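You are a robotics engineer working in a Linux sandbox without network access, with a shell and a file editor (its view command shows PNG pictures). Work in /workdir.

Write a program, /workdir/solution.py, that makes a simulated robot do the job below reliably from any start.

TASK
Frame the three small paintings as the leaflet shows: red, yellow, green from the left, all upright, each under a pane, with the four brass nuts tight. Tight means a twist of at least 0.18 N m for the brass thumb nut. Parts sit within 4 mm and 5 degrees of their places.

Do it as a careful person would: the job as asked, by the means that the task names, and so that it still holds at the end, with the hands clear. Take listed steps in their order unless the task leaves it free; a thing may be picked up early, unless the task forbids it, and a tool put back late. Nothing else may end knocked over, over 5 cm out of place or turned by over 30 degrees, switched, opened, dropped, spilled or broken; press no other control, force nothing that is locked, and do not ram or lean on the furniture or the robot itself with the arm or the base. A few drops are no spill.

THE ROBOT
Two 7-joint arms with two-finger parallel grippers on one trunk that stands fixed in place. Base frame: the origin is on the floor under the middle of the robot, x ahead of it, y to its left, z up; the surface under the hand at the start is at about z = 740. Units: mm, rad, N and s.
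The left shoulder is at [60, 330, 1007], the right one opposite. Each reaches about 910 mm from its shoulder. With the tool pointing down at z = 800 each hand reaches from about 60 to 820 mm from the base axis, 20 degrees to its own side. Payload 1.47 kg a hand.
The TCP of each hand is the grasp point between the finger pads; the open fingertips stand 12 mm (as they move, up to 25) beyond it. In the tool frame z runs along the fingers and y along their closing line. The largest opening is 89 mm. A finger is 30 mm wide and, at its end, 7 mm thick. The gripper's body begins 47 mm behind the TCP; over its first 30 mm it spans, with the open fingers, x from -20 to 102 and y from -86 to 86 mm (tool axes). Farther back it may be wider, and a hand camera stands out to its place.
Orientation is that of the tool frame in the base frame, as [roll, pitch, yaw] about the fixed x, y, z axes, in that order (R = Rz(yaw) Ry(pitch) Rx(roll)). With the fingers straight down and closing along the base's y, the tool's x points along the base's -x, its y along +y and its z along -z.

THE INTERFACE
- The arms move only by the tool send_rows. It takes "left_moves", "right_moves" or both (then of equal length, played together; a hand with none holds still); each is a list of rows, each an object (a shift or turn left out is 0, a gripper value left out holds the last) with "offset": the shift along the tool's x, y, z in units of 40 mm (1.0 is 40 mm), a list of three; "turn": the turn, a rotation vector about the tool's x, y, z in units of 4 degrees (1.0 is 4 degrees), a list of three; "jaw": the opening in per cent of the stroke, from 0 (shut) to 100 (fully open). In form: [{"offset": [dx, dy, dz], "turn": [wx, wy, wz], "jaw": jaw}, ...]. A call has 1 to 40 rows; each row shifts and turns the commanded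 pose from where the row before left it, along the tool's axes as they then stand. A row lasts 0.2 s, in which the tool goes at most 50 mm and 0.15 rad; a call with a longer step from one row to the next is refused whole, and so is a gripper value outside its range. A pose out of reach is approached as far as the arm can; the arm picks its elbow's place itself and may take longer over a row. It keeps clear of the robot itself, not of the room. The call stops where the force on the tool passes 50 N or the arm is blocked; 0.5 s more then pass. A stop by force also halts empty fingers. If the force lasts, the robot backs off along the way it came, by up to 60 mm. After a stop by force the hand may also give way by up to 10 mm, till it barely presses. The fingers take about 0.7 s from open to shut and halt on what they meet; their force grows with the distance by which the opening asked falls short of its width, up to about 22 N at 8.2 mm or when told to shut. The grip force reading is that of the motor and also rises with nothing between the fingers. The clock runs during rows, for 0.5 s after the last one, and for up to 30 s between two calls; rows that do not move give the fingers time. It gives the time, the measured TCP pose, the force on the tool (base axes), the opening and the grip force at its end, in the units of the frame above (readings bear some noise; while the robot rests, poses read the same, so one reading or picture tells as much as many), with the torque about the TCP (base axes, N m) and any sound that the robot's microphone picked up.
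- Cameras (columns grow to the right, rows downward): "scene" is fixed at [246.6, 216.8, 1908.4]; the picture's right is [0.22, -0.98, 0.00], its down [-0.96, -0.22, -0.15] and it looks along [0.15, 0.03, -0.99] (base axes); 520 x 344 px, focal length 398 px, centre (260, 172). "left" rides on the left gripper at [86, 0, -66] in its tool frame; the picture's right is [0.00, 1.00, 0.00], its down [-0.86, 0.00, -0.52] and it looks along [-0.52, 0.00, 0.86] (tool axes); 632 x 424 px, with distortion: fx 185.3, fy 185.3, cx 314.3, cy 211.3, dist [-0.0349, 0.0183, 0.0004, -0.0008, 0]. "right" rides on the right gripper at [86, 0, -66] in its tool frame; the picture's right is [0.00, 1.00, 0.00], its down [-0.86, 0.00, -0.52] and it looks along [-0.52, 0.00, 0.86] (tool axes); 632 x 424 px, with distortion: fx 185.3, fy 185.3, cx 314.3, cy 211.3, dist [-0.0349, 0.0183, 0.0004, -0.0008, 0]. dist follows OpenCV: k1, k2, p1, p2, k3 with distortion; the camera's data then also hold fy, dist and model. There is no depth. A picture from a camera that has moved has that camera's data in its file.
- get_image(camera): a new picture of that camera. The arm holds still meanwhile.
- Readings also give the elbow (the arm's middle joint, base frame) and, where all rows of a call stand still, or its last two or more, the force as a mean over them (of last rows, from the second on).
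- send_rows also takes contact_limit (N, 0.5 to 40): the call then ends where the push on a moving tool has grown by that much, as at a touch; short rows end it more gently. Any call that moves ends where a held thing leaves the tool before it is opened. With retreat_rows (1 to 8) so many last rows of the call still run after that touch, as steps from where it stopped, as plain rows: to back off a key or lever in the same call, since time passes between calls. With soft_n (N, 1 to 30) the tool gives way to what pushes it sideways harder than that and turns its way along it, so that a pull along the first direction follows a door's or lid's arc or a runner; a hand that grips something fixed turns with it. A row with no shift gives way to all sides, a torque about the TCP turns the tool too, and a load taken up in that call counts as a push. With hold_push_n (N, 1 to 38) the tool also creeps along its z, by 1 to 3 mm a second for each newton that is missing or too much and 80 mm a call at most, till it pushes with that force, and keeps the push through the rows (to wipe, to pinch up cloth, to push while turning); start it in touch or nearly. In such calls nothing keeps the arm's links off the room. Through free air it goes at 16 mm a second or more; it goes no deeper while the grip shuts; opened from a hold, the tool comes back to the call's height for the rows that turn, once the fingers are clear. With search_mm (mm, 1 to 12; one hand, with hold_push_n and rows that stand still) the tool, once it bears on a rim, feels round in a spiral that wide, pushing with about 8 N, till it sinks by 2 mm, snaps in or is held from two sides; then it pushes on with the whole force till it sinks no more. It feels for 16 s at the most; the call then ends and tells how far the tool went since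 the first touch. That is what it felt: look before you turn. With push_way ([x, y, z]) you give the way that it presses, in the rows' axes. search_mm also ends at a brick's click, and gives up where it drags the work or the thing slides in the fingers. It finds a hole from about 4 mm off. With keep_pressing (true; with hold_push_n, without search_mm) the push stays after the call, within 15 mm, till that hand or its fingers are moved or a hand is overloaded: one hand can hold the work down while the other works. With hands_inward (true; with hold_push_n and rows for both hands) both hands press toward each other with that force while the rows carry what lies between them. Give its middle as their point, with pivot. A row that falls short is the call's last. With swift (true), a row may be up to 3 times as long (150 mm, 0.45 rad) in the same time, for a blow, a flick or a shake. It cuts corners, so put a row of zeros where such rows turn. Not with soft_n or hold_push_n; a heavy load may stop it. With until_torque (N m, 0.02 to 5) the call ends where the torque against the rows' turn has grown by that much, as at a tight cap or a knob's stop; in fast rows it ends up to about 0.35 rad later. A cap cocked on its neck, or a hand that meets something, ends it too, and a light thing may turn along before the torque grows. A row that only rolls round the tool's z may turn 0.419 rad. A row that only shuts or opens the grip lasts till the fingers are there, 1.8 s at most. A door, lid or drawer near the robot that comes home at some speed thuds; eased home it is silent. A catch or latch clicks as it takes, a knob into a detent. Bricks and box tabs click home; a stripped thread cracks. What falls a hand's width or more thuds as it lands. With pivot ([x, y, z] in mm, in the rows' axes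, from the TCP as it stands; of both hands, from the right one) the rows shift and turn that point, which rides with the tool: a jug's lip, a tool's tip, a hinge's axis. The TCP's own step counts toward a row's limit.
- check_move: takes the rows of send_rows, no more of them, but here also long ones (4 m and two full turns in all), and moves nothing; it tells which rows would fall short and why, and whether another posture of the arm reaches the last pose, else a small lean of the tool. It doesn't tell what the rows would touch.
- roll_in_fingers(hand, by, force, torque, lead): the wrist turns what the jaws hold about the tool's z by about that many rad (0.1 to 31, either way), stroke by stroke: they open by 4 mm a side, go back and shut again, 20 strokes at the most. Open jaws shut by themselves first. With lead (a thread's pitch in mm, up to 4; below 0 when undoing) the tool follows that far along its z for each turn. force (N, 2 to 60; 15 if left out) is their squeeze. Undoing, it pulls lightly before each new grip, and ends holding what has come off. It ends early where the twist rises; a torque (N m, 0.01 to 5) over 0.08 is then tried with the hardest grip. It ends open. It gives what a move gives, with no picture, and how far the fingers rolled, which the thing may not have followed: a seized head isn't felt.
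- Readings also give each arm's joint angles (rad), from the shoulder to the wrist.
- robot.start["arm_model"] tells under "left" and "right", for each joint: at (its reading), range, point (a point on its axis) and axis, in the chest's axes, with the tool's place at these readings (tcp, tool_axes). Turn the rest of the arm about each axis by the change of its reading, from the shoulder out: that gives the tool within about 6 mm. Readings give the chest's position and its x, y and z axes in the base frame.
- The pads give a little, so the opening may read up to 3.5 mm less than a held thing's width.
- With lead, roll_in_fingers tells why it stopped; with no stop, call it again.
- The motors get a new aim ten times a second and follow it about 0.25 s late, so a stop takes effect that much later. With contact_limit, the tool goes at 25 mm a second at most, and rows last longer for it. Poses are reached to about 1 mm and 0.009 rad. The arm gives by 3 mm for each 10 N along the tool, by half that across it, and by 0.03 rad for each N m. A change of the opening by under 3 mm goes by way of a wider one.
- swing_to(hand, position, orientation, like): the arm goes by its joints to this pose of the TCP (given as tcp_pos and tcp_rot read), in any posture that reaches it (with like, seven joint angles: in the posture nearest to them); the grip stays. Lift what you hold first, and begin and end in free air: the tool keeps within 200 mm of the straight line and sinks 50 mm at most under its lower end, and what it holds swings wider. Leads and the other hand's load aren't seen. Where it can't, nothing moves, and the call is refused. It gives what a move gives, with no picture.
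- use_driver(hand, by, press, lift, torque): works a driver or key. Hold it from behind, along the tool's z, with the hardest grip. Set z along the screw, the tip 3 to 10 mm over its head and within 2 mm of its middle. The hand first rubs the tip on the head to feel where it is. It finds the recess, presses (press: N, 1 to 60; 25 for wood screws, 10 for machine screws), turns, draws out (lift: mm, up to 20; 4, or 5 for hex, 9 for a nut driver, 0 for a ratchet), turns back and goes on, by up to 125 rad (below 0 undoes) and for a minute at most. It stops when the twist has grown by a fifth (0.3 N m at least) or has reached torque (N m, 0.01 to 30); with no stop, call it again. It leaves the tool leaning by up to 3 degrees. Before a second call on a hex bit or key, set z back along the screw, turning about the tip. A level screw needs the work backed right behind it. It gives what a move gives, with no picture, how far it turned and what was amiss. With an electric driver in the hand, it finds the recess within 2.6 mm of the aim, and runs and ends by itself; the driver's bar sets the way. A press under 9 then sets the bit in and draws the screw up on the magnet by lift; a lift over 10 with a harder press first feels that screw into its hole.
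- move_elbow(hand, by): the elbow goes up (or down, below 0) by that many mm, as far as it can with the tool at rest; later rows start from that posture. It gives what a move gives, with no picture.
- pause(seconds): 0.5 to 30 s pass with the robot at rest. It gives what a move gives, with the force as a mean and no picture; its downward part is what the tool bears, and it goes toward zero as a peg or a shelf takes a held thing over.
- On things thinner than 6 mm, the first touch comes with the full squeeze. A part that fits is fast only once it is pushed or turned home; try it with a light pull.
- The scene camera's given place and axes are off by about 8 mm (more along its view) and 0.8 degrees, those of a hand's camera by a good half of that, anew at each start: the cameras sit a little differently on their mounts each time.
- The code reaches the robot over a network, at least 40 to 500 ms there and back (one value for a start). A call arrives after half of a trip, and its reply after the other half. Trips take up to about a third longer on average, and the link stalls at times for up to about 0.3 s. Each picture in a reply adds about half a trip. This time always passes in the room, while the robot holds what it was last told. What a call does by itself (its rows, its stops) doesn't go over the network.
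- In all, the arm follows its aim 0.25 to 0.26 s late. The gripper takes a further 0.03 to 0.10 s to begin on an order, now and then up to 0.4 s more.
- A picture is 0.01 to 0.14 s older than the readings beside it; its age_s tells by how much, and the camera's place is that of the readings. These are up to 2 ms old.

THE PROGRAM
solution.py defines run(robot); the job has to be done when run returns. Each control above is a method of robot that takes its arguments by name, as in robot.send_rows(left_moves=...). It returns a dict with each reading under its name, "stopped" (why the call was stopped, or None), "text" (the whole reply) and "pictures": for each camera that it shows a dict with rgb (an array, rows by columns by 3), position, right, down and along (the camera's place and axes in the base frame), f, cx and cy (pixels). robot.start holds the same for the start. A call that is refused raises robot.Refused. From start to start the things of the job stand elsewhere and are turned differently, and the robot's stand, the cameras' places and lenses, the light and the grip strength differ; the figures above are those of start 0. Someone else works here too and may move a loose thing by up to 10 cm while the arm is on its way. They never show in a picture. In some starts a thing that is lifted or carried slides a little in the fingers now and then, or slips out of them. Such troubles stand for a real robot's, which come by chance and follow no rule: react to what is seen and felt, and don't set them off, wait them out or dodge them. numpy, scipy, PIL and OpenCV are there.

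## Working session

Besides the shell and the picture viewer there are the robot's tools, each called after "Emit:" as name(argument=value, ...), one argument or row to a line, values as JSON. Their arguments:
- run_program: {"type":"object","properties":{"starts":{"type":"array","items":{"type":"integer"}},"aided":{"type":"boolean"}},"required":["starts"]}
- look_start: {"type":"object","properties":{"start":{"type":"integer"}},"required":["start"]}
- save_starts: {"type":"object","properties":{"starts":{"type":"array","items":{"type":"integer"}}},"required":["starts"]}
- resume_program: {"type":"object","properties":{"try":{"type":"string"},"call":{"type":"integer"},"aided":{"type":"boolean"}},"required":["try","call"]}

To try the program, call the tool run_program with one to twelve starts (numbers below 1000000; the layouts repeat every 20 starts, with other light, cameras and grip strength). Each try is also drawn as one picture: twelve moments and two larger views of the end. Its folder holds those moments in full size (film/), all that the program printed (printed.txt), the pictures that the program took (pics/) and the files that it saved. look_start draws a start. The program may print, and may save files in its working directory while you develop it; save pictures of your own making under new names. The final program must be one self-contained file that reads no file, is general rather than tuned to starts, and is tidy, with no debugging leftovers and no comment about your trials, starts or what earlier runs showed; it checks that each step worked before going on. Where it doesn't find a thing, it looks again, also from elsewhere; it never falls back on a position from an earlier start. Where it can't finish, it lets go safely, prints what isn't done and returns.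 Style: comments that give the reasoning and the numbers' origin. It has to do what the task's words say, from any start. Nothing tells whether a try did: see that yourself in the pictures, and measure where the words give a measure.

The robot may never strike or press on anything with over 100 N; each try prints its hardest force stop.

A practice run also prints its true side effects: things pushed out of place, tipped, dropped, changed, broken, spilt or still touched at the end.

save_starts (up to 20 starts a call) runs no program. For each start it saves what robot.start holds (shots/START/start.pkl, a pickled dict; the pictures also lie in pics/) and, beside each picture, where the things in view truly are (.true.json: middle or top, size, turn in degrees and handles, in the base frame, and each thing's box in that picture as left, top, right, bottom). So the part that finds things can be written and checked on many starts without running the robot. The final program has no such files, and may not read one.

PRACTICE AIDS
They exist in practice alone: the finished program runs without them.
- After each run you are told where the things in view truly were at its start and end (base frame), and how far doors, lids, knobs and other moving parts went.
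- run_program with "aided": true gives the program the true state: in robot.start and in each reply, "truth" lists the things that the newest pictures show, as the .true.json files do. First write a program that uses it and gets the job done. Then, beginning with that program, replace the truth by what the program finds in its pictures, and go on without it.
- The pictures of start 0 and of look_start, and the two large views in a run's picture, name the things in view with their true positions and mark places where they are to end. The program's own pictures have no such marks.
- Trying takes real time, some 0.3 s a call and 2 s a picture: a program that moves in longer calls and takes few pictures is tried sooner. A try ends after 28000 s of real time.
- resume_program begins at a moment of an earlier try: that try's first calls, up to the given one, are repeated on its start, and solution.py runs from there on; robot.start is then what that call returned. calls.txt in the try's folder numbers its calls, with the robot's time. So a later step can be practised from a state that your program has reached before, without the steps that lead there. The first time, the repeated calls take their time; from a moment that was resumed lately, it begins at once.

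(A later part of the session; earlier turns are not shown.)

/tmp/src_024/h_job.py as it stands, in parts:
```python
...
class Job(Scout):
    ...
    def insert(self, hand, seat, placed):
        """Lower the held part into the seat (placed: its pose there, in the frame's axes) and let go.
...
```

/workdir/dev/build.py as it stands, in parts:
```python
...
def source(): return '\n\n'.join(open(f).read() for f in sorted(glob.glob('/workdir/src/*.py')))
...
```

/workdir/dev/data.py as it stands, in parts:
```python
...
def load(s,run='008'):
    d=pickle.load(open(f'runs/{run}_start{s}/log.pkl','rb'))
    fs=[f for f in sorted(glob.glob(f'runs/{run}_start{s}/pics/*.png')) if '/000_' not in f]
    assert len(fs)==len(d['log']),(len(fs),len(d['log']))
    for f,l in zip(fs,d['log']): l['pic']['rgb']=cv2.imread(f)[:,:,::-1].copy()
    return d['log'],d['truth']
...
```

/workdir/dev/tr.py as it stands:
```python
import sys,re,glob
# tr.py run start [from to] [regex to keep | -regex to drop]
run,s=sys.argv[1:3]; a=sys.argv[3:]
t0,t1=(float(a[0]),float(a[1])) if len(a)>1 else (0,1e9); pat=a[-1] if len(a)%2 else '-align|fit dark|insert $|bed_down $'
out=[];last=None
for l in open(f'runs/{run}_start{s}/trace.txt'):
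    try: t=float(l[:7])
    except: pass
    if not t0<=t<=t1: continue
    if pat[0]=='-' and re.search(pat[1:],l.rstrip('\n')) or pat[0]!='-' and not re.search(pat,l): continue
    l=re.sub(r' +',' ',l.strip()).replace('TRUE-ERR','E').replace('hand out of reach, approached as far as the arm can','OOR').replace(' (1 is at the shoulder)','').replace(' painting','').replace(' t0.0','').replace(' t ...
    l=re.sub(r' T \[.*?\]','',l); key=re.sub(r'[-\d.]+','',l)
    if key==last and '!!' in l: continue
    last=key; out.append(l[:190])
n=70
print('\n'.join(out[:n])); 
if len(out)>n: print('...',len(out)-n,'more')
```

Emit:
run_program(
  starts=[42,43,44,49,50,51,62,69],
  aided=true,
)

```text
start 42: the program ran to its end; ended at 2053 s after 831 calls; force stops 0; side effects: none; picture: runs/025_start42/film.png
truly, at the start (base frame, mm): frame back middle [447.0, 140.0, 765.0], turned 159.0 degrees; red painting middle [485.0, -175.0, 757.0], turned -90.0 degrees; acrylic pane middle [590.0, -88.0, 756.0], turned -90.0 degrees; yellow painting middle [485.0, -262.0, 757.0], turned -90.0 degrees; acrylic pane middle [590.0, -175.0, 756.0], turned -90.0 degrees; green painting middle [485.0, -88.0, 757.0], turned -90.0 degrees; acrylic pane middle [590.0, -262.0, 756.0], turned -90.0 degrees; window mount middle [489.0, 395.0, 756.0], turned 5.0 degrees; short frame rail middle [407.0, -120.0, 757.0], turned -90.0 degrees; long frame rail middle [443.0, 522.0, 761.0], turned -170.0 degrees; short frame rail middle [333.0, -82.0, 757.0], turned -92.0 degrees; long frame rail middle [499.0, 617.0, 753.0], turned -9.0 degrees; brass thumb nut middle [407.0, -230.0, 753.0], turned 90.0 degrees; brass thumb nut middle [376.0, -386.0, 747.0], turned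 -159.0 degrees; brass thumb nut middle [334.0, -211.0, 753.0], turned 2.0 degrees; brass thumb nut middle [308.0, -350.0, 747.0], turned -108.0 degrees
truly, at the end (base frame, mm): frame back middle [447.0, 139.0, 765.0], turned 159.0 degrees; red painting middle [371.0, 168.0, 757.0], turned -20.0 degrees; acrylic pane middle [370.0, 168.0, 762.0], turned 159.0 degrees; yellow painting middle [447.0, 140.0, 757.0], turned -21.0 degrees; acrylic pane middle [447.0, 140.0, 762.0], turned -21.0 degrees; green painting middle [523.0, 110.0, 757.0], turned -21.0 degrees; acrylic pane middle [523.0, 111.0, 762.0], turned -21.0 degrees; window mount middle [448.0, 140.0, 767.0], turned -21.0 degrees; short frame rail middle [572.0, 92.0, 776.0], turned -111.0 degrees; long frame rail middle [469.0, 195.0, 776.0], turned 159.0 degrees; short frame rail middle [322.0, 187.0, 776.0], turned -111.0 degrees; long frame rail middle [425.0, 84.0, 776.0], turned -21.0 degrees; brass thumb nut middle [301.0, 130.0, 789.0], turned 76.0 degrees; brass thumb nut middle [344.0, 243.0, 789.0], turned -150.0 degrees; brass thumb nut middle [593.0, 148.0, 789.0], turned 39.0 degrees; brass thumb nut middle [550.0, 36.0, 789.0], turned -13.0 degrees
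Trying again: the nut slipped out of the right hand.
The three paintings are framed and the four nuts are tight.
2052.8 END real 3239 s

start 43: the program ran to its end; ended at 2040 s after 874 calls; force stops 0; side effects: none; picture: runs/025_start43/film.png
truly, at the start (base frame, mm): frame back middle [587.0, 112.0, 765.0], turned 16.0 degrees; red painting middle [635.0, -175.0, 757.0], turned -90.0 degrees; acrylic pane middle [740.0, -88.0, 756.0], turned -90.0 degrees; yellow painting middle [635.0, -262.0, 757.0], turned -90.0 degrees; acrylic pane middle [740.0, -175.0, 756.0], turned -90.0 degrees; green painting middle [635.0, -88.0, 757.0], turned -90.0 degrees; acrylic pane middle [740.0, -262.0, 756.0], turned -90.0 degrees; window mount middle [632.0, 405.0, 756.0], turned -3.0 degrees; short frame rail middle [557.0, -120.0, 757.0], turned -90.0 degrees; long frame rail middle [637.0, 512.0, 761.0], turned -3.0 degrees; short frame rail middle [481.0, -82.0, 757.0], turned 86.0 degrees; long frame rail middle [649.0, 627.0, 753.0], turned -17.0 degrees; brass thumb nut middle [557.0, -230.0, 753.0], turned 90.0 degrees; brass thumb nut middle [673.0, -397.0, 747.0], turned 94.0 degrees; brass thumb nut middle [457.0, -264.0, 747.0], turned -25.0 degrees; brass thumb nut middle [529.0, -295.0, 753.0], turned -155.0 degrees
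truly, at the end (base frame, mm): frame back middle [570.0, 114.0, 765.0], turned 16.0 degrees; red painting middle [648.0, 137.0, 757.0], turned -164.0 degrees; acrylic pane middle [649.0, 136.0, 762.0], turned -164.0 degrees; yellow painting middle [570.0, 115.0, 757.0], turned -164.0 degrees; acrylic pane middle [491.0, 92.0, 762.0], turned 16.0 degrees; green painting middle [491.0, 92.0, 757.0], turned -164.0 degrees; acrylic pane middle [570.0, 115.0, 762.0], turned 16.0 degrees; window mount middle [569.0, 114.0, 767.0], turned -164.0 degrees; short frame rail middle [442.0, 78.0, 776.0], turned -75.0 degrees; long frame rail middle [554.0, 172.0, 776.0], turned 16.0 degrees; short frame rail middle [698.0, 151.0, 776.0], turned 106.0 degrees; long frame rail middle [585.0, 55.0, 776.0], turned 16.0 degrees; brass thumb nut middle [425.0, 134.0, 789.0], turned 132.0 degrees; brass thumb nut middle [714.0, 93.0, 789.0], turned -101.0 degrees; brass thumb nut middle [681.0, 208.0, 789.0], turned 144.0 degrees; brass thumb nut middle [458.0, 19.0, 789.0], turned -110.0 degrees
The three paintings are framed and the four nuts are tight.
2039.9 END real 2952 s

start 44: the program ran to its end; ended at 2110 s after 773 calls; force stops 0; side effects: none; picture: runs/025_start44/film.png
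truly, at the start (base frame, mm): frame back middle [442.0, 128.0, 765.0], turned 14.0 degrees; red painting middle [485.0, -225.0, 757.0], turned -90.0 degrees; acrylic pane middle [590.0, -138.0, 756.0], turned -90.0 degrees; yellow painting middle [485.0, -312.0, 757.0], turned -90.0 degrees; acrylic pane middle [590.0, -225.0, 756.0], turned -90.0 degrees; green painting middle [485.0, -138.0, 757.0], turned -90.0 degrees; acrylic pane middle [590.0, -312.0, 756.0], turned -90.0 degrees; window mount middle [471.0, 344.0, 756.0], turned 2.0 degrees; short frame rail middle [467.0, -36.0, 747.0], turned 158.0 degrees; long frame rail middle [412.0, 447.0, 761.0], turned 2.0 degrees; short frame rail middle [357.0, -118.0, 757.0], turned -96.0 degrees; long frame rail middle [531.0, 589.0, 747.0], turned -3.0 degrees; brass thumb nut middle [407.0, -280.0, 753.0], turned 90.0 degrees; brass thumb nut middle [533.0, -400.0, 747.0], turned 1.0 degrees; brass thumb nut middle [305.0, -312.0, 747.0], turned -40.0 degrees; brass thumb nut middle [325.0, -375.0, 750.0], turned -16.0 degrees
truly, at the end (base frame, mm): frame back middle [441.0, 128.0, 765.0], turned 13.0 degrees; red painting middle [522.0, 146.0, 757.0], turned -167.0 degrees; acrylic pane middle [521.0, 147.0, 762.0], turned 13.0 degrees; yellow painting middle [441.0, 129.0, 757.0], turned -167.0 degrees; acrylic pane middle [440.0, 128.0, 762.0], turned 13.0 degrees; green painting middle [361.0, 111.0, 757.0], turned -167.0 degrees; acrylic pane middle [361.0, 110.0, 762.0], turned 12.0 degrees; window mount middle [442.0, 128.0, 767.0], turned 13.0 degrees; short frame rail middle [311.0, 99.0, 776.0], turned 103.0 degrees; long frame rail middle [455.0, 69.0, 776.0], turned 13.0 degrees; short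 frame rail middle [572.0, 158.0, 776.0], turned -77.0 degrees; long frame rail middle [428.0, 186.0, 776.0], turned 13.0 degrees; brass thumb nut middle [584.0, 99.0, 789.0], turned 122.0 degrees; brass thumb nut middle [325.0, 40.0, 789.0], turned 73.0 degrees; brass thumb nut middle [557.0, 216.0, 789.0], turned -54.0 degrees; brass thumb nut middle [298.0, 157.0, 789.0], turned 158.0 degrees
The three paintings are framed and the four nuts are tight.
2109.4 END real 3221 s

start 49: the program ran to its end; ended at 1999 s after 755 calls; force stops 0; side effects: none; picture: runs/025_start49/film.png
truly, at the start (base frame, mm): frame back middle [541.0, 183.0, 765.0], turned -91.0 degrees; red painting middle [485.0, -125.0, 757.0], turned -90.0 degrees; acrylic pane middle [590.0, -38.0, 756.0], turned -90.0 degrees; yellow painting middle [485.0, -212.0, 757.0], turned -90.0 degrees; acrylic pane middle [590.0, -125.0, 756.0], turned -90.0 degrees; green painting middle [485.0, -38.0, 757.0], turned -90.0 degrees; acrylic pane middle [590.0, -212.0, 756.0], turned -90.0 degrees; window mount middle [483.0, 452.0, 756.0], turned -1.0 degrees; short frame rail middle [407.0, -70.0, 757.0], turned -90.0 degrees; long frame rail middle [484.0, 559.0, 761.0], turned -1.0 degrees; short frame rail middle [326.0, 115.0, 747.0], turned 72.0 degrees; long frame rail middle [448.0, 671.0, 754.0], turned 27.0 degrees; brass thumb nut middle [370.0, -189.0, 753.0], turned -13.0 degrees; brass thumb nut middle [407.0, -252.0, 753.0], turned -61.0 degrees; brass thumb nut middle [309.0, -184.0, 750.0], turned -162.0 degrees; brass thumb nut middle [307.0, -306.0, 747.0], turned -142.0 degrees
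truly, at the end (base frame, mm): frame back middle [539.0, 183.0, 765.0], turned -92.0 degrees; red painting middle [542.0, 265.0, 757.0], turned -92.0 degrees; acrylic pane middle [541.0, 265.0, 762.0], turned -92.0 degrees; yellow painting middle [539.0, 184.0, 757.0], turned -91.0 degrees; acrylic pane middle [537.0, 102.0, 762.0], turned -92.0 degrees; green painting middle [537.0, 102.0, 757.0], turned -91.0 degrees; acrylic pane middle [539.0, 184.0, 762.0], turned -91.0 degrees; window mount middle [539.0, 185.0, 767.0], turned -92.0 degrees; short frame rail middle [544.0, 317.0, 776.0], turned -2.0 degrees; long frame rail middle [599.0, 181.0, 776.0], turned -92.0 degrees; short frame rail middle [534.0, 50.0, 776.0], turned 178.0 degrees; long frame rail middle [478.0, 184.0, 776.0], turned -92.0 degrees; brass thumb nut middle [483.0, 318.0, 789.0], turned 91.0 degrees; brass thumb nut middle [595.0, 49.0, 789.0], turned 33.0 degrees; brass thumb nut middle [475.0, 52.0, 789.0], turned 10.0 degrees; brass thumb nut middle [603.0, 315.0, 789.0], turned -68.0 degrees
Trying again: the nut has moved.
The three paintings are framed and the four nuts are tight.
1998.7 END real 2934 s

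start 50: the program ran to its end; ended at 2308 s after 977 calls; force stops 0; side effects: none; picture: runs/025_start50/film.png
truly, at the start (base frame, mm): frame back middle [656.0, 113.0, 765.0], turned -4.0 degrees; red painting middle [635.0, -275.0, 757.0], turned -90.0 degrees; acrylic pane middle [740.0, -188.0, 756.0], turned -90.0 degrees; yellow painting middle [635.0, -362.0, 757.0], turned -90.0 degrees; acrylic pane middle [740.0, -275.0, 756.0], turned -90.0 degrees; green painting middle [635.0, -188.0, 757.0], turned -90.0 degrees; acrylic pane middle [740.0, -362.0, 756.0], turned -90.0 degrees; window mount middle [635.0, 303.0, 756.0], turned 0.0 degrees; short frame rail middle [546.0, -434.0, 747.0], turned -1.0 degrees; long frame rail middle [473.0, 109.0, 752.0], turned 90.0 degrees; short frame rail middle [672.0, -99.0, 753.0], turned 150.0 degrees; long frame rail middle [635.0, 462.0, 761.0], turned 0.0 degrees; brass thumb nut middle [557.0, -330.0, 753.0], turned 90.0 degrees; brass thumb nut middle [557.0, -382.0, 753.0], turned 90.0 degrees; brass thumb nut middle [505.0, -330.0, 753.0], turned 90.0 degrees; brass thumb nut middle [442.0, -336.0, 747.0], turned -57.0 degrees
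truly, at the end (base frame, mm): frame back middle [580.0, 134.0, 765.0], turned -4.0 degrees; red painting middle [499.0, 140.0, 757.0], turned -4.0 degrees; acrylic pane middle [662.0, 127.0, 762.0], turned -5.0 degrees; yellow painting middle [580.0, 134.0, 757.0], turned -4.0 degrees; acrylic pane middle [580.0, 135.0, 762.0], turned -5.0 degrees; green painting middle [662.0, 128.0, 757.0], turned -5.0 degrees; acrylic pane middle [499.0, 141.0, 762.0], turned -5.0 degrees; window mount middle [580.0, 134.0, 767.0], turned -5.0 degrees; short frame rail middle [712.0, 123.0, 776.0], turned 86.0 degrees; long frame rail middle [575.0, 74.0, 776.0], turned -5.0 degrees; short frame rail middle [447.0, 145.0, 776.0], turned -95.0 degrees; long frame rail middle [585.0, 194.0, 776.0], turned -4.0 degrees; brass thumb nut middle [443.0, 85.0, 789.0], turned 171.0 degrees; brass thumb nut middle [452.0, 204.0, 789.0], turned 168.0 degrees; brass thumb nut middle [708.0, 64.0, 789.0], turned 110.0 degrees; brass thumb nut middle [717.0, 184.0, 789.0], turned 42.0 degrees
Trying again: a pane was not where it had been.
Trying again: the fingers got no hold on the short rail.
The three paintings are framed and the four nuts are tight.
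2307.9 END real 3407 s

start 51: the program ran to its end; ended at 2203 s after 1021 calls; force stops 0; side effects: none; picture: runs/025_start51/film.png
truly, at the start (base frame, mm): frame back middle [635.0, 176.0, 765.0], turned -4.0 degrees; red painting middle [643.0, -168.0, 757.0], turned -92.0 degrees; acrylic pane middle [750.0, -84.0, 756.0], turned -92.0 degrees; yellow painting middle [640.0, -255.0, 757.0], turned -92.0 degrees; acrylic pane middle [747.0, -171.0, 756.0], turned -92.0 degrees; green painting middle [645.0, -81.0, 757.0], turned -92.0 degrees; acrylic pane middle [745.0, -258.0, 756.0], turned -92.0 degrees; window mount middle [643.0, 395.0, 756.0], turned 4.0 degrees; short frame rail middle [564.0, -74.0, 757.0], turned 93.0 degrees; long frame rail middle [683.0, 609.0, 747.0], turned -174.0 degrees; short frame rail middle [460.0, -111.0, 747.0], turned 87.0 degrees; long frame rail middle [633.0, 554.0, 761.0], turned 4.0 degrees; brass thumb nut middle [563.0, -221.0, 753.0], turned 88.0 degrees; brass thumb nut middle [652.0, -382.0, 747.0], turned -5.0 degrees; brass thumb nut middle [464.0, -236.0, 750.0], turned 161.0 degrees; brass thumb nut middle [535.0, -369.0, 747.0], turned -51.0 degrees
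truly, at the end (base frame, mm): frame back middle [595.0, 187.0, 765.0], turned -5.0 degrees; red painting middle [514.0, 194.0, 757.0], turned -5.0 degrees; acrylic pane middle [595.0, 186.0, 762.0], turned -6.0 degrees; yellow painting middle [596.0, 187.0, 757.0], turned -6.0 degrees; acrylic pane middle [678.0, 178.0, 762.0], turned -6.0 degrees; green painting middle [678.0, 178.0, 757.0], turned -6.0 degrees; acrylic pane middle [515.0, 195.0, 762.0], turned -5.0 degrees; window mount middle [596.0, 187.0, 767.0], turned -6.0 degrees; short frame rail middle [463.0, 198.0, 776.0], turned 84.0 degrees; long frame rail middle [602.0, 246.0, 776.0], turned 174.0 degrees; short frame rail middle [729.0, 174.0, 776.0], turned 84.0 degrees; long frame rail middle [591.0, 126.0, 776.0], turned -6.0 degrees; brass thumb nut middle [457.0, 140.0, 789.0], turned 167.0 degrees; brass thumb nut middle [722.0, 114.0, 789.0], turned 5.0 degrees; brass thumb nut middle [469.0, 259.0, 789.0], turned 173.0 degrees; brass thumb nut middle [734.0, 234.0, 789.0], turned -11.0 degrees
The three paintings are framed and the four nuts are tight.
2202.9 END real 3162 s

start 62: the program ran to its end; ended at 2175 s after 866 calls; force stops 0; side effects: none; picture: runs/025_start62/film.png
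truly, at the start (base frame, mm): frame back middle [447.0, 140.0, 765.0], turned 159.0 degrees; red painting middle [485.0, -175.0, 757.0], turned -90.0 degrees; acrylic pane middle [590.0, -88.0, 756.0], turned -90.0 degrees; yellow painting middle [485.0, -262.0, 757.0], turned -90.0 degrees; acrylic pane middle [590.0, -175.0, 756.0], turned -90.0 degrees; green painting middle [485.0, -88.0, 757.0], turned -90.0 degrees; acrylic pane middle [590.0, -262.0, 756.0], turned -90.0 degrees; window mount middle [489.0, 395.0, 756.0], turned 5.0 degrees; short frame rail middle [407.0, -120.0, 757.0], turned -90.0 degrees; long frame rail middle [443.0, 522.0, 761.0], turned -170.0 degrees; short frame rail middle [333.0, -82.0, 757.0], turned -92.0 degrees; long frame rail middle [499.0, 617.0, 753.0], turned -9.0 degrees; brass thumb nut middle [407.0, -230.0, 753.0], turned 90.0 degrees; brass thumb nut middle [376.0, -386.0, 747.0], turned -159.0 degrees; brass thumb nut middle [334.0, -211.0, 753.0], turned 2.0 degrees; brass thumb nut middle [308.0, -350.0, 747.0], turned -108.0 degrees
truly, at the end (base frame, mm): frame back middle [445.0, 139.0, 765.0], turned 159.0 degrees; red painting middle [369.0, 168.0, 757.0], turned -22.0 degrees; acrylic pane middle [445.0, 139.0, 762.0], turned 160.0 degrees; yellow painting middle [446.0, 139.0, 757.0], turned -20.0 degrees; acrylic pane middle [368.0, 168.0, 762.0], turned -20.0 degrees; green painting middle [522.0, 110.0, 757.0], turned -20.0 degrees; acrylic pane middle [522.0, 110.0, 762.0], turned -20.0 degrees; window mount middle [446.0, 139.0, 767.0], turned -21.0 degrees; short frame rail middle [570.0, 92.0, 776.0], turned -110.0 degrees; long frame rail middle [466.0, 195.0, 776.0], turned 159.0 degrees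; short frame rail middle [321.0, 185.0, 776.0], turned 70.0 degrees; long frame rail middle [425.0, 82.0, 776.0], turned -21.0 degrees; brass thumb nut middle [300.0, 129.0, 789.0], turned 79.0 degrees; brass thumb nut middle [342.0, 242.0, 789.0], turned -51.0 degrees; brass thumb nut middle [591.0, 148.0, 789.0], turned 101.0 degrees; brass thumb nut middle [549.0, 36.0, 789.0], turned -14.0 degrees
Trying again: the red painting slipped out of the left hand.
Trying again: the yellow painting slipped out of the right hand.
Trying again: the green painting slipped out of the left hand.
Trying again: the long rail slipped out of the left hand.
Trying again: the nut slipped out of the left hand.
Trying again: a nut was not where it had been.
Trying again: the nut slipped out of the left hand.
The three paintings are framed and the four nuts are tight.
2174.7 END real 3313 s

start 69: the program ran to its end; ended at 2061 s after 779 calls; force stops 0; side effects: none; picture: runs/025_start69/film.png
truly, at the start (base frame, mm): frame back middle [541.0, 183.0, 765.0], turned -91.0 degrees; red painting middle [485.0, -125.0, 757.0], turned -90.0 degrees; acrylic pane middle [590.0, -38.0, 756.0], turned -90.0 degrees; yellow painting middle [485.0, -212.0, 757.0], turned -90.0 degrees; acrylic pane middle [590.0, -125.0, 756.0], turned -90.0 degrees; green painting middle [485.0, -38.0, 757.0], turned -90.0 degrees; acrylic pane middle [590.0, -212.0, 756.0], turned -90.0 degrees; window mount middle [483.0, 452.0, 756.0], turned -1.0 degrees; short frame rail middle [407.0, -70.0, 757.0], turned -90.0 degrees; long frame rail middle [484.0, 559.0, 761.0], turned -1.0 degrees; short frame rail middle [326.0, 115.0, 747.0], turned 72.0 degrees; long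 frame rail middle [448.0, 671.0, 754.0], turned 27.0 degrees; brass thumb nut middle [370.0, -189.0, 753.0], turned -13.0 degrees; brass thumb nut middle [407.0, -252.0, 753.0], turned -61.0 degrees; brass thumb nut middle [309.0, -184.0, 750.0], turned -162.0 degrees; brass thumb nut middle [307.0, -306.0, 747.0], turned -142.0 degrees
truly, at the end (base frame, mm): frame back middle [542.0, 185.0, 765.0], turned -91.0 degrees; red painting middle [543.0, 267.0, 757.0], turned -90.0 degrees; acrylic pane middle [544.0, 266.0, 762.0], turned -91.0 degrees; yellow painting middle [543.0, 184.0, 757.0], turned -91.0 degrees; acrylic pane middle [541.0, 103.0, 762.0], turned -91.0 degrees; green painting middle [541.0, 103.0, 757.0], turned -91.0 degrees; acrylic pane middle [542.0, 184.0, 762.0], turned -91.0 degrees; window mount middle [542.0, 184.0, 767.0], turned -91.0 degrees; short frame rail middle [544.0, 318.0, 776.0], turned -1.0 degrees; long frame rail middle [603.0, 185.0, 776.0], turned -91.0 degrees; short frame rail middle [540.0, 52.0, 776.0], turned 179.0 degrees; long frame rail middle [482.0, 185.0, 776.0], turned -91.0 degrees; brass thumb nut middle [604.0, 317.0, 789.0], turned 86.0 degrees; brass thumb nut middle [599.0, 51.0, 789.0], turned 55.0 degrees; brass thumb nut middle [479.0, 53.0, 789.0], turned 95.0 degrees; brass thumb nut middle [484.0, 319.0, 789.0], turned -35.0 degrees
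Trying again: the nut has moved.
The three paintings are framed and the four nuts are tight.
2060.6 END real 3171 s
```

```bash
cd /workdir && grep -h NUTTEST runs/025_start*/trace.txt | sed 's/^ *[0-9.]* *NUTTEST //; s/, /,/g' | cut -c1-210; grep -c '!!' runs/025_start*/trace.txt | tr '\n' ' '; diff <(python -c "
import sys; sys.path.insert(0,'dev'); import build; print(build.source(),end='')") solution_024_good.txt && echo "src == 024"
```

```text
undo left [-0.23,-0.12,-0.22,-0.21,-0.06,-0.1,-0.2,-0.24,-0.19,-0.19,-0.06,-0.07,-0.15,-0.12] [('frame',159.0),('brass',73.0)] [('frame',159.0),('brass',76.0)]
tighten left [0.03,-0.02,-0.08,-0.09,-0.11,0.01,0.09,0.03,0.13,0.11,0.28,0.21,0.25,0.2] [('frame',159.0),('brass',-149.0)] [('frame',159.0),('brass',-150.0)]
undo left [-0.1,-0.11,-0.1,-0.03,0.04,-0.06,0.06,0.04,0.01,0.04,0.08,0.0,-0.13,-0.09] [('frame',159.0),('brass',-13.0)] [('frame',159.0),('brass',-13.0)]
tighten left [0.13,0.02,0.12,0.07,0.1,0.08,0.08,0.12,0.16,-0.02,0.06,0.0,-0.03,0.03] [('frame',159.0),('brass',43.0)] [('frame',159.0),('brass',39.0)]
undo left [0.03,0.12,0.13,-0.07,-0.18,-0.11,-0.17,-0.19,-0.29,-0.42,-0.46,-0.4,-0.39,-0.26] [('frame',16.0),('brass',130.0)] [('frame',16.0),('brass',132.0)]
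tighten left [0.31,0.23,0.23,0.24,0.13,0.2,0.19,0.17,0.19,0.13,0.15,0.17,0.09,0.02] [('frame',16.0),('brass',-110.0)] [('frame',16.0),('brass',-110.0)]
undo left [-0.14,-0.06,-0.14,-0.07,-0.12,-0.1,-0.03,-0.07,0.0,-0.06,-0.03,-0.02,0.03,0.02] [('frame',16.0),('brass',141.0)] [('frame',16.0),('brass',144.0)]
tighten left [0.16,0.23,0.34,0.3,0.31,0.33,0.28,0.25,0.33,0.18,0.21,0.21,0.23,0.22] [('frame',16.0),('brass',-98.0)] [('frame',16.0),('brass',-101.0)]
undo left [-0.11,-0.19,-0.07,-0.13,-0.06,-0.05,-0.07,-0.18,-0.24,-0.25,-0.24,-0.37,-0.35,-0.28] [('frame',13.0),('brass',-55.0)] [('frame',13.0),('brass',-54.0)]
tighten left [0.06,0.02,0.02,0.04,0.0,0.03,-0.04,0.08,-0.02,-0.01,-0.05,-0.02,-0.09,-0.11] [('frame',13.0),('brass',123.0)] [('frame',13.0),('brass',123.0)]
undo left [-0.21,-0.3,-0.24,-0.21,-0.15,-0.2,-0.18,-0.16,-0.2,-0.18,-0.2,-0.07,-0.07,-0.11] [('frame',13.0),('brass',154.0)] [('frame',13.0),('brass',158.0)]
tighten left [0.08,0.09,0.05,0.1,0.08,0.04,-0.04,0.01,-0.01,0.12,0.18,0.15,0.29,0.16] [('frame',13.0),('brass',74.0)] [('frame',13.0),('brass',73.0)]
undo left [-0.15,-0.28,-0.29,-0.27,-0.35,-0.22,-0.27,-0.24,-0.25,-0.22,-0.25,-0.26,-0.21,-0.24] [('frame',-92.0),('brass',88.0)] [('frame',-92.0),('brass',91.0)]
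tighten left [0.18,0.09,0.08,0.11,0.07,-0.02,0.09,0.04,0.01,0.09,0.18,0.15,0.29,0.2] [('frame',-92.0),('brass',-68.0)] [('frame',-91.0),('brass',-68.0)]
undo left [-0.18,-0.14,-0.02,0.0,-0.03,-0.09,0.0,0.0,0.01,-0.06,0.0,0.0,0.06,0.08] [('frame',-91.0),('brass',10.0)] [('frame',-91.0),('brass',10.0)]
tighten left [0.04,0.02,0.02,0.06,0.06,-0.04,0.11,0.0,0.05,-0.04,0.0,-0.07,0.01,-0.08] [('frame',-91.0),('brass',36.0)] [('frame',-92.0),('brass',33.0)]
undo left [-0.17,-0.11,-0.19,-0.11,-0.26,-0.15,-0.14,-0.09,-0.11,-0.15,-0.17,-0.1,-0.03,-0.15] [('frame',-4.0),('brass',168.0)] [('frame',-4.0),('brass',171.0)]
tighten left [0.17,0.26,0.37,0.26,0.3,0.27,0.29,0.32,0.26,0.37,0.3,0.24,0.32,0.31] [('frame',-4.0),('brass',169.0)] [('frame',-4.0),('brass',168.0)]
undo left [-0.04,-0.02,0.02,-0.02,0.02,0.04,0.11,0.03,-0.01,-0.03,-0.09,-0.12,-0.19,-0.22] [('frame',-4.0),('brass',109.0)] [('frame',-4.0),('brass',110.0)]
tighten left [0.14,0.11,0.09,0.08,0.03,0.03,0.01,0.0,-0.01,-0.06,0.02,-0.03,0.13,0.14] [('frame',-4.0),('brass',42.0)] [('frame',-4.0),('brass',42.0)]
undo left [-0.12,-0.04,-0.23,-0.12,-0.08,-0.1,-0.05,0.0,-0.03,-0.05,0.03,-0.07,-0.03,0.02] [('frame',-5.0),('brass',165.0)] [('frame',-5.0),('brass',167.0)]
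tighten left [0.21,0.19,0.12,0.1,0.06,0.07,0.11,0.11,0.05,0.02,0.07,0.04,0.02,0.01] [('frame',-5.0),('brass',173.0)] [('frame',-6.0),('brass',173.0)]
undo left [-0.01,-0.04,0.03,-0.03,0.03,0.03,0.01,-0.05,-0.01,0.0,0.08,0.1,0.04,0.09] [('frame',-6.0),('brass',4.0)] [('frame',-5.0),('brass',5.0)]
tighten left [0.14,0.25,0.13,0.26,0.16,0.23,0.24,0.1,0.15,0.09,0.19,0.13,0.12,0.12] [('frame',-5.0),('brass',-9.0)] [('frame',-5.0),('brass',-11.0)]
undo left [-0.06,-0.19,-0.18,-0.11,-0.07,-0.23,-0.04,-0.12,-0.12,-0.17,-0.13,-0.12,-0.1,0.08] [('frame',159.0),('brass',76.0)] [('frame',159.0),('brass',79.0)]
tighten left [0.24,0.28,0.25,0.21,0.2,0.15,0.19,0.18,0.13,0.16,0.13,0.11,0.01,0.05] [('frame',159.0),('brass',-51.0)] [('frame',159.0),('brass',-51.0)]
undo left [0.01,-0.03,0.03,0.01,0.06,0.04,0.14,0.16,-0.04,0.01,-0.14,-0.19,-0.09,-0.09] [('frame',159.0),('brass',-15.0)] [('frame',159.0),('brass',-14.0)]
tighten left [-0.01,0.11,0.03,0.0,0.04,0.01,0.13,0.19,0.2,0.21,0.3,0.23,0.26,0.42] [('frame',159.0),('brass',102.0)] [('frame',159.0),('brass',101.0)]
undo left [-0.07,-0.05,-0.15,-0.1,-0.1,-0.03,-0.03,-0.03,-0.03,-0.05,0.01,0.02,0.04,0.02] [('frame',-91.0),('brass',-35.0)] [('frame',-91.0),('brass',-34.0)]
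tighten left [0.07,0.17,0.28,0.21,0.35,0.35,0.47,0.34,0.35,0.34,0.28,0.32,0.26,0.29] [('frame',-91.0),('brass',87.0)] [('frame',-91.0),('brass',86.0)]
undo left [-0.12,-0.12,-0.12,-0.1,-0.06,-0.05,-0.03,-0.11,-0.07,-0.05,-0.03,-0.03,-0.04,-0.11] [('frame',-91.0),('brass',92.0)] [('frame',-91.0),('brass',95.0)]
tighten left [0.04,-0.01,0.05,-0.04,-0.05,0.01,0.01,0.21,0.17,0.27,0.25,0.37,0.26,0.25] [('frame',-91.0),('brass',56.0)] [('frame',-91.0),('brass',55.0)]
runs/025_start42/trace.txt:6 runs/025_start43/trace.txt:0 runs/025_start44/trace.txt:2 runs/025_start49/trace.txt:0 runs/025_start50/trace.txt:0 runs/025_start51/trace.txt:0 runs/025_start62/trace.txt:7 runs/025_start69/trace.txt:0 src == 024
```

```bash
cd /workdir && grep -n "TROUBLE\|NOT FOUND\|NOT DOWN" runs/025_start*/trace.txt | sed 's/runs.025_//; s/.trace.txt//' | cut -c1-130; grep -h '!!' runs/025_start*/trace.txt | sed 's/^ *[0-9.]* *//' | cut -c1-110 | sed 's/row [0-9]*/row N/' | sort | uniq -c | sort -rn | head
```

```text
start42:280: 819.0       TROUBLE the nut slipped out of the right hand
start49:256: 728.2     TROUBLE the nut has moved
start50:161: 507.2   inspect -> NOT FOUND
start50:169: 549.1   TROUBLE a pane was not where it had been
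start50:258: 785.9     TROUBLE the fingers got no hold on the short rail
start51:280: 696.3   bed_down -> NOT DOWN
start51:306: 752.2   bed_down -> NOT DOWN
start51:371: 905.4   bed_down -> NOT DOWN
start62:30: 128.3     TROUBLE the red painting slipped out of the left hand
start62:53: 183.8       TROUBLE the yellow painting slipped out of the right hand
start62:94: 268.7     TROUBLE the green painting slipped out of the left hand
start62:270: 670.0       TROUBLE the long rail slipped out of the left hand
start62:391:1367.5       TROUBLE the nut slipped out of the left hand
start62:405:1456.5   inspect -> NOT FOUND
start62:414:1506.4   TROUBLE a nut was not where it had been
start62:430:1595.4       TROUBLE the nut slipped out of the left hand
start69:265: 742.0     TROUBLE the nut has moved
      6 !! left stopped in row N (left hand): the held thing left the tool; the commanded pose is now the measured one
      3 !! right stopped in row N (right hand): the held thing left the tool; the commanded pose is now the measured 
      1 !! right stopped in row N (right hand): the held thing left the tool; the commanded pose is now the measured o
      1 !! right stopped in row N (right hand): the force on the tool changed by as much as was asked; the commanded p
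      1 !! right None [] [0.428, 0.262, 0.304, 2.531, 2.744, 0.51, -3.06] (372.7 -1.4 767.6 y-120.3 t50.0)
      1 !! right None [] [0.412, 0.166, 0.316, 2.602, 2.7, 0.497, -2.997] (363.2 -16.8 782.9 y-120.2 t49.9)
      1 !! right None [] [0.333, 0.236, 0.403, 2.536, 2.745, 0.476, -3.063] (371.9 -1.7 777.3 y-120.3 t50.0)
      1 !! right None [] [0.197, 0.208, 0.536, 2.538, 2.719, 0.44, -3.049] (372.2 -2.8 788.7 y-119.8 t50.0)
```

```bash
cd /workdir && python dev/tr.py 025 42 815 960 '-measure' | cut -c1-220 | head -40; echo ------51; python dev/tr.py 025 51 655 935 '-fit |jaw' | cut -c1-200 | head -80
```

```text
819.0 TROUBLE the nut slipped out of the right hand
819.0 fill ===== nut [-133. 60. 42.]
819.0 inspect left nut (370.3 92.8 748.0 y100.3)
823.1 untwist right [0.483, 0.281, 0.487, 1.918, -0.159, 0.983, -0.7]
828.5 untwist left [-0.161, -0.457, -0.471, 2.389, -0.225, 1.175, -0.499]
834.6 untwist left [-0.188, -0.552, 0.801, 2.644, 0.483, 0.958, 0.421]
905.5 pick right cost 0.0 grip (1.2 0.0 -15.8 y0.0 t155.0) goal (380.1 11.3 762.7 y-120.0 t105.0) RELAY j 26
939.7 untwist right [0.051, -0.515, -0.656, 2.382, -0.326, 1.196, -0.424]
947.1 fit brass # [70] sup 0.84 n 43 moved [ 0.04 0.11 -0.01] [-0.01 0.11 -0.04]
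950.9 align 3.8s miss 0.91 [-0.03 0.1 0.62] [ 0.19 -0.26 0.13]
952.7 feel -> left 0.7 of 16.4 tips 746.5 part F [0.8, 0.6, 0.4]
953.9 jaw -> 0: w 24.8 f 28 tips 746.6 F [0.5, -0.1, 0.5]
955.2 set_down (380.1 11.3 762.7 y-120.0 t105.0)
------51
659.8 measure # [62, 63] (632.6 553.9 753.4 y3.3 t1.9) sup 0.79 n 354 E [-0.4 0.2 -0.6] yaw -0.7
659.8 pick left cost 1.5 grip (50.0 0.0 29.1 y180.0) goal (592.6 126.7 768.1 y-4.7) seat j 24
669.0 align 4.6s miss 1.35 [ 1.22 -0.09 -0.4 ] [0.14 0.06 0.04]
670.6 feel -> left -0.7 of 13.0 tips 756.2 part F [-0.7, 1.0, -0.2]
672.7 insert
676.9 held # 65 sup 0.79 n 30 moved [ 0.46 -0.05 0.05] [ 0.04 -0.26 -0.03]
676.9 track_frame -> True (597.1 186.9 740.1 y-4.7) E [0.1 0.9 0.1] yaw -0.7
676.9 sight -> (586.6 162.9 810.3 y-4.8 t0.3) E [-0.4 -0.1 -0.7] yaw 0.2 tilt 1 elbow [246.8, 241.0, 1223.8]
683.9 align 4.1s miss 1.36 [-0.07 0.45 -0.2 ] [-0.04 -0.31 -0.01]
685.9 feel -> left 6.1 of 20.0 tips 775.5 part [592.2 126.1 772.6] F [0.8, -0.2, 2.6] stop
688.3 feel -> left 3.5 of 6.8 tips 772.8 part [592.9 126.3 769.6] F [-1.7, 0.2, 5.4]
694.1 align 1.0s miss 2.30 [-0.87 0.74 -2. ] [ 0.21 -0.27 0.01]
696.3 feel -> left 9.0 of 25.0 tips 786.0 part F [0.7, 0.5, 0.4] stop
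696.3 touch -> 45.9
696.3 bed_down -> NOT DOWN
696.3 inspect left long rail (592.9 126.3 769.6 y-4.7 t0.3)
700.6 measure* # [66, 67] (592.0 127.4 771.7 y-4.9 t7.2) sup 0.72 n 181 E [-0.9 0.6 -0.3] yaw 0.1 tilt 4
700.6 measure* # [66, 67] (610.9 125.9 771.3 y-4.9 t7.4) sup 0.59 n 173 E [18. -1. -0.8] yaw 0.1 tilt 4
700.6 measure* # [66, 67] (580.0 138.3 749.2 y-21.2 t73.9) sup 0.18 n 18 E [-12.5 19. -27.8] yaw -16.2 tilt 4
700.6 measure* # [66, 67] (526.5 263.7 764.1 y87.7 t18.9) sup 0.13 n 57 E [-64.2 138.1 -8.3] yaw -87.3 tilt 4
700.6 measure* # [66, 67] (592.0 127.4 771.7 y-4.9 t7.2) sup 0.72 n 181 E [-0.9 0.6 -0.3] yaw 0.1 tilt 4
700.6 pick left cost 1.5 grip (50.0 0.0 29.1 y180.0) goal (592.2 127.1 768.1 y-4.7) seat j 24
723.4 align 2.6s miss 0.77 [ 0.13 -0.07 -0.63] [-0.04 0.01 -0.23]
725.0 feel -> left 0.5 of 13.1 tips 772.0 part F [0.1, 0.2, 0.5]
727.3 insert
729.7 held # 69 sup 0.76 n 31 moved [-0.2 -0.14 0.03] [-0.09 -0.57 -0.07]
729.7 track_frame -> True (597.0 187.1 740.1 y-4.7) E [-0. 1.1 0.1] yaw -0.7
729.7 sight -> (584.9 162.0 811.2 y-4.5 t0.5) E [-0.1 -0.1 0.2] yaw 0.5 tilt 1 elbow [244.4, 240.3, 1222.2]
736.0 align 3.0s miss 1.18 [ 0.35 -0.03 -0.92] [-0.29 -0.04 0.07]
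737.3 feel -> left 14.6 of 20.5 tips 785.4 part [593. 126.6 781.4] F [-0.1, 0.5, -0.8] stop
740.1 align 2.0s miss 0.67 [0.06 0.2 0.38] [ 0.01 -0.15 0.02]
742.2 feel -> left 3.5 of 19.3 tips 774.3 part [592. 126.9 770.4] F [0.6, 0.1, 0.5] stop
744.3 feel -> left 3.4 of 4.5 tips 774.1 part [591.7 126.2 770.2] F [-1.4, 1.3, 4.2]
750.1 align 1.0s miss 0.47 [ 0.25 -0.04 -0.4 ] [-0.2 0.02 0.09]
752.2 feel -> left 10.6 of 25.0 tips 786.1 part F [0.5, 0.1, 1.0] stop
752.2 touch -> 46.0
752.2 bed_down -> NOT DOWN
752.2 inspect left long rail (591.7 126.2 770.2 y-4.7 t0.5)
756.5 measure* # [70, 71] (609.7 125.7 771.8 y-4.9 t6.7) sup 0.58 n 170 E [16.8 -1.1 -0.2] yaw 0.1 tilt 2
756.5 measure* # [70, 71] (592.5 126.7 773.1 y-4.8 t2.2) sup 0.68 n 211 E [-0.4 0.4 1.1] yaw 0.2 tilt 2
756.5 measure* # [70, 71] (584.5 129.5 761.1 y-4.0 t72.8) sup 0.66 n 44 E [ -7.8 10.2 -15.8] yaw 1.0 tilt 2
756.5 measure* # [70, 71] (569.7 135.0 783.8 y-4.0 t74.1) sup 0.41 n 41 E [-22.7 15.7 6.7] yaw 1.0 tilt 2
756.5 measure* # [70, 71] (592.4 126.4 773.1 y-4.9 t1.3) sup 0.69 n 217 E [-0.4 0.4 1.1] yaw 0.1 tilt 2
756.5 pick left cost 1.5 grip (50.0 0.0 29.1 y180.0) goal (592.0 127.3 768.1 y-4.7) seat j 24
779.1 align 2.7s miss 1.01 [-0.09 -0.06 -0.85] [ 0.09 -0.25 -0.13]
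780.6 feel -> left -0.8 of 13.4 tips 774.3 part F [-0.3, 0.0, 0.1]
782.8 insert
785.1 held # 73 sup 0.71 n 29 moved [-0.88 0.01 0.11] [-0.02 -0.5 0.18]
785.1 track_frame -> True (596.9 186.4 740.1 y-4.8) E [-0.1 0.4 0.1] yaw -0.8
785.1 sight -> (583.2 165.2 809.6 y-5.0 t0.9) E [-0.7 0.2 0.6] yaw 0.0 tilt 1 elbow [244.2, 246.7, 1221.9]
792.8 align 3.0s miss 2.35 [-0.33 0. 0.71] [-0.22 0.45 0.13]
795.0 feel -> left 3.4 of 18.4 tips 773.5 part [591.5 125.8 770.5] F [-0.3, 0.4, 1.6] stop
796.8 feel -> left 2.7 of 2.9 tips 772.6 part [592.4 125.2 769.1] F [-0.3, 2.5, 0.7]
802.1 align 1.0s miss 0.38 [-0.14 -0.34 0.1 ] [ 0.33 -0.15 0.24]
804.4 feel -> left 7.2 of 25.0 tips 782.1 part F [-0.5, 0.2, 1.6] stop
804.4 touch -> 42.0
804.4 fill ===== long rail [ 0. 60. 28.]
804.4 inspect left long rail (681.0 605.0 743.0 y7.4)
810.4 measure # [74, 75] (683.2 609.2 739.6 y5.8 t2.4) sup 0.91 n 365 E [ 0.1 0.5 -0.4] yaw -0.2
810.4 pick left cost 5.0 grip (0.0 0.0 29.1 y180.0) goal (601.8 246.2 768.1 y-4.8) seat j 24
816.8 align 2.6s miss 0.57 [-0.03 0.02 0.15] [-0.23 0.07 -0.35]
818.6 feel -> left 5.0 of 12.3 tips 747.3 part F [0.2, 0.5, 0.7] stop
820.9 insert
825.5 held # 77 sup 0.97 n 33 moved [-0. -0.35 0.09] [-0.42 0.09 0.15]
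825.5 track_frame -> False (596.9 186.4 740.1 y-4.8) E [-0.1 0.4 0.1] yaw -0.8
825.5 locate_frame left
829.2 untwist right [0.037, -0.504, -0.634, 2.372, -0.316, 1.204, -0.421]
836.9 track_frame -> True (596.6 186.1 740.1 y-4.5) E [-0.4 0.1 0.1] yaw -0.5
836.9 sight -> (329.8 562.1 945.6 y-0.0 t0.5) E [-0.2 0.2 -1.4] yaw -0.0 tilt 3 elbow [-42.9, 364.3, 1284.7]
836.9 untwist right [0.469, 1.037, 0.59, 0.771, -0.503, 1.44, -0.616]
... 27 more
```

```bash
cd /workdir && python - <<'E'
import glob,json,numpy as np,os
C=[l.split() for l in open('runs/024_start42/calls.txt') if l[0].isdigit()]
G=[(int(c[0]),float(c[1])) for c in C if c[3]=='get_image']
F=[f for f in sorted(glob.glob('runs/024_start42/pics/*.json')) if not os.path.basename(f).startswith('000')]
print(len(G),len(F))
for (n,t),f in list(zip(G,F))[28:]:
    d=json.load(open(f)); print(n,int(t),os.path.basename(f)[4],*np.round(d['position']).astype(int),end=' | ')
print(); print([(int(c[0]),int(float(c[1]))) for c in C if c[3]=='roll_in_fingers'])
E
python dev/tr.py 025 50 495 560 | cut -c1-200 | head -14; python dev/tr.py 025 50 765 830 '-measure' | cut -c1-200 | head -12
```

```text
90 90
148 290 l 537 148 901 | 164 316 l 651 -38 899 | 166 317 l 648 -149 900 | 169 321 l 675 -89 870 | 178 335 l 355 129 899 | 195 362 r 650 -234 899 | 197 364 r 653 -127 899 | 200 367 r 674 -176 871 | 211 382 r 463 179 900 | 256 453 r 652 -213 900 | 258 455 r 650 -322 898 | 261 460 r 675 -260 869 | 272 475 r 539 150 899 | 286 499 l 439 316 952 | 288 501 l 550 325 952 | 291 505 l 455 306 873 | 300 516 l 385 96 902 | 315 539 l 386 -158 919 | 317 541 l 277 -156 921 | 320 545 l 324 -168 880 | 328 559 l 381 246 906 | 346 586 l 353 -194 922 | 350 591 l 460 -196 920 | 353 596 l 403 -206 878 | 361 606 l 510 32 906 | 377 623 l 512 34 907 |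 398 651 l 594 541 951 | 402 655 l 615 650 952 | 405 661 l 630 610 878 | 413 673 l 556 70 904 | 429 695 l 559 488 952 | 431 697 l 538 596 952 | 434 702 l 576 550 882 | 443 714 l 575 116 906 | 462 741 r 358 -400 894 | 464 743 r 360 -292 895 | 468 749 r 389 -381 868 | 476 763 r 279 164 906 | 503 951 l 455 -176 894 | 507 956 l 454 -285 894 | 511 962 l 486 -262 874 | 520 975 l 376 269 904 | 539 1005 l 497 54 892 | 541 1006 l 495 -56 893 | 545 1013 l 530 -32 868 | 553 1024 l 378 267 906 | 580 1211 r 424 -436 895 | 582 1212 r 425 -327 895 | 586 1219 r 457 -416 869 | 594 1231 r 542 76 906 | 620 1410 l 384 -158 894 | 624 1417 l 381 -268 895 | 628 1423 l 414 -243 874 | 636 1434 l 623 177 906 | 659 1613 l 471 50 959 | 661 1614 l 368 88 960 | 676 1650 l 368 89 959 | 678 1652 l 471 48 960 | 692 1686 l 370 88 959 | 695 1689 l 472 49 960 | 707 1720 l 473 50 959 | 709 1722 l 368 87 959 | 
[(493, 853), (494, 913), (495, 933), (569, 1113), (570, 1172), (571, 1195), (610, 1321), (611, 1389), (651, 1521), (652, 1597), (668, 1637), (685, 1675), (700, 1709), (717, 1745)]
507.2 measure* # [41, 42, 43, 44] (514.2 -418.4 735.8 y178.0 t81.0) sup 0.48 n 50 E [-225.8 -141.4 -19.9] yaw 88.0
507.2 measure* # [41, 42, 43, 44] (589.9 -395.0 753.7 y-90.2 t6.5) sup 0.24 n 29 E [-150. -119.8 -0.3] yaw -0.2
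507.2 measure* # [41, 42, 43, 44] (530.2 -386.8 763.3 y-3.5 t18.4) sup 0.29 n 55 E [-210. -111.2 9.2] yaw 86.5
507.2 measure* # [41, 42, 43, 44] (565.1 -445.2 766.6 y89.4 t22.0) sup 0.53 n 83 E [-174.9 -169.5 12.4] yaw -0.6
507.2 measure* # [41, 42, 43, 44] (525.5 -395.1 750.8 y90.0 t14.0) sup 0.36 n 58 E [-214.6 -119.6 -3.2] yaw 0.0
507.2 inspect -> NOT FOUND
507.2 search pane
544.0 inspect right pane (740.0 -272.0 748.0 y-90.0)
549.1 measure* # [47, 48] (739.9 -274.7 754.4 y-90.1 t0.3) sup 0.78 n 80 E [-0.1 0.3 0.4] yaw -0.1
549.1 measure* # [47, 48] (741.8 -274.1 756.1 y89.1 t2.3) sup 0.59 n 52 E [1.9 0.8 2.1] yaw -0.9
549.1 measure* # [47, 48] (740.9 -194.9 758.0 y88.8 t4.5) sup 0.69 n 24 E [ 0.8 -7. 4. ] yaw -1.2
549.1 measure* # [47, 48] (743.6 -190.7 763.5 y-97.0 t11.3) sup 0.56 n 32 E [ 3.4 -3. 9.5] yaw -7.0
549.1 measure* # [47, 48] (739.9 -274.7 754.4 y-90.1 t0.3) sup 0.78 n 80 E [-0.1 0.3 0.4] yaw -0.1
549.1 TROUBLE a pane was not where it had been
772.2 pick right cost 2.0 grip (0.0 0.0 29.1 y180.0) goal (446.1 143.8 768.4 y85.4) seat j 24
779.0 fit wood # [66] sup 0.75 n 75 moved [-0.34 -0.04 -0.16] [0.1 0.12 0.18]
782.1 align 3.1s miss 1.31 [ 0.11 0.39 -1.17] [ 0. -0.23 -0. ]
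783.8 feel -> left 6.2 of 13.7 tips 749.5 part F [-1.9, -0.9, 1.1] stop
784.8 jaw -> 38: w 37.7 f 0 tips 749.5 F [0.4, 0.4, 1.6]
785.9 TROUBLE the fingers got no hold on the short rail
785.9 fill ===== short rail [-133. 0. 28.]
785.9 inspect right short rail (669.0 -97.0 743.0 y-30.3)
792.3 pick right cost 0.0 grip (0.0 0.0 29.1 y180.0) goal (446.1 143.8 768.4 y85.4) seat j 24
796.8 fit wood # [69] sup 0.91 n 91 moved [-0.26 0.05 0.12] [0.15 0.07 0.02]
799.8 align 3.0s miss 0.76 [-0.19 0.26 -0.52] [ 0.05 0.13 -0.13]
801.5 feel -> left -0.1 of 13.0 tips 745.6 part F [-0.1, 0.0, 0.1]
```

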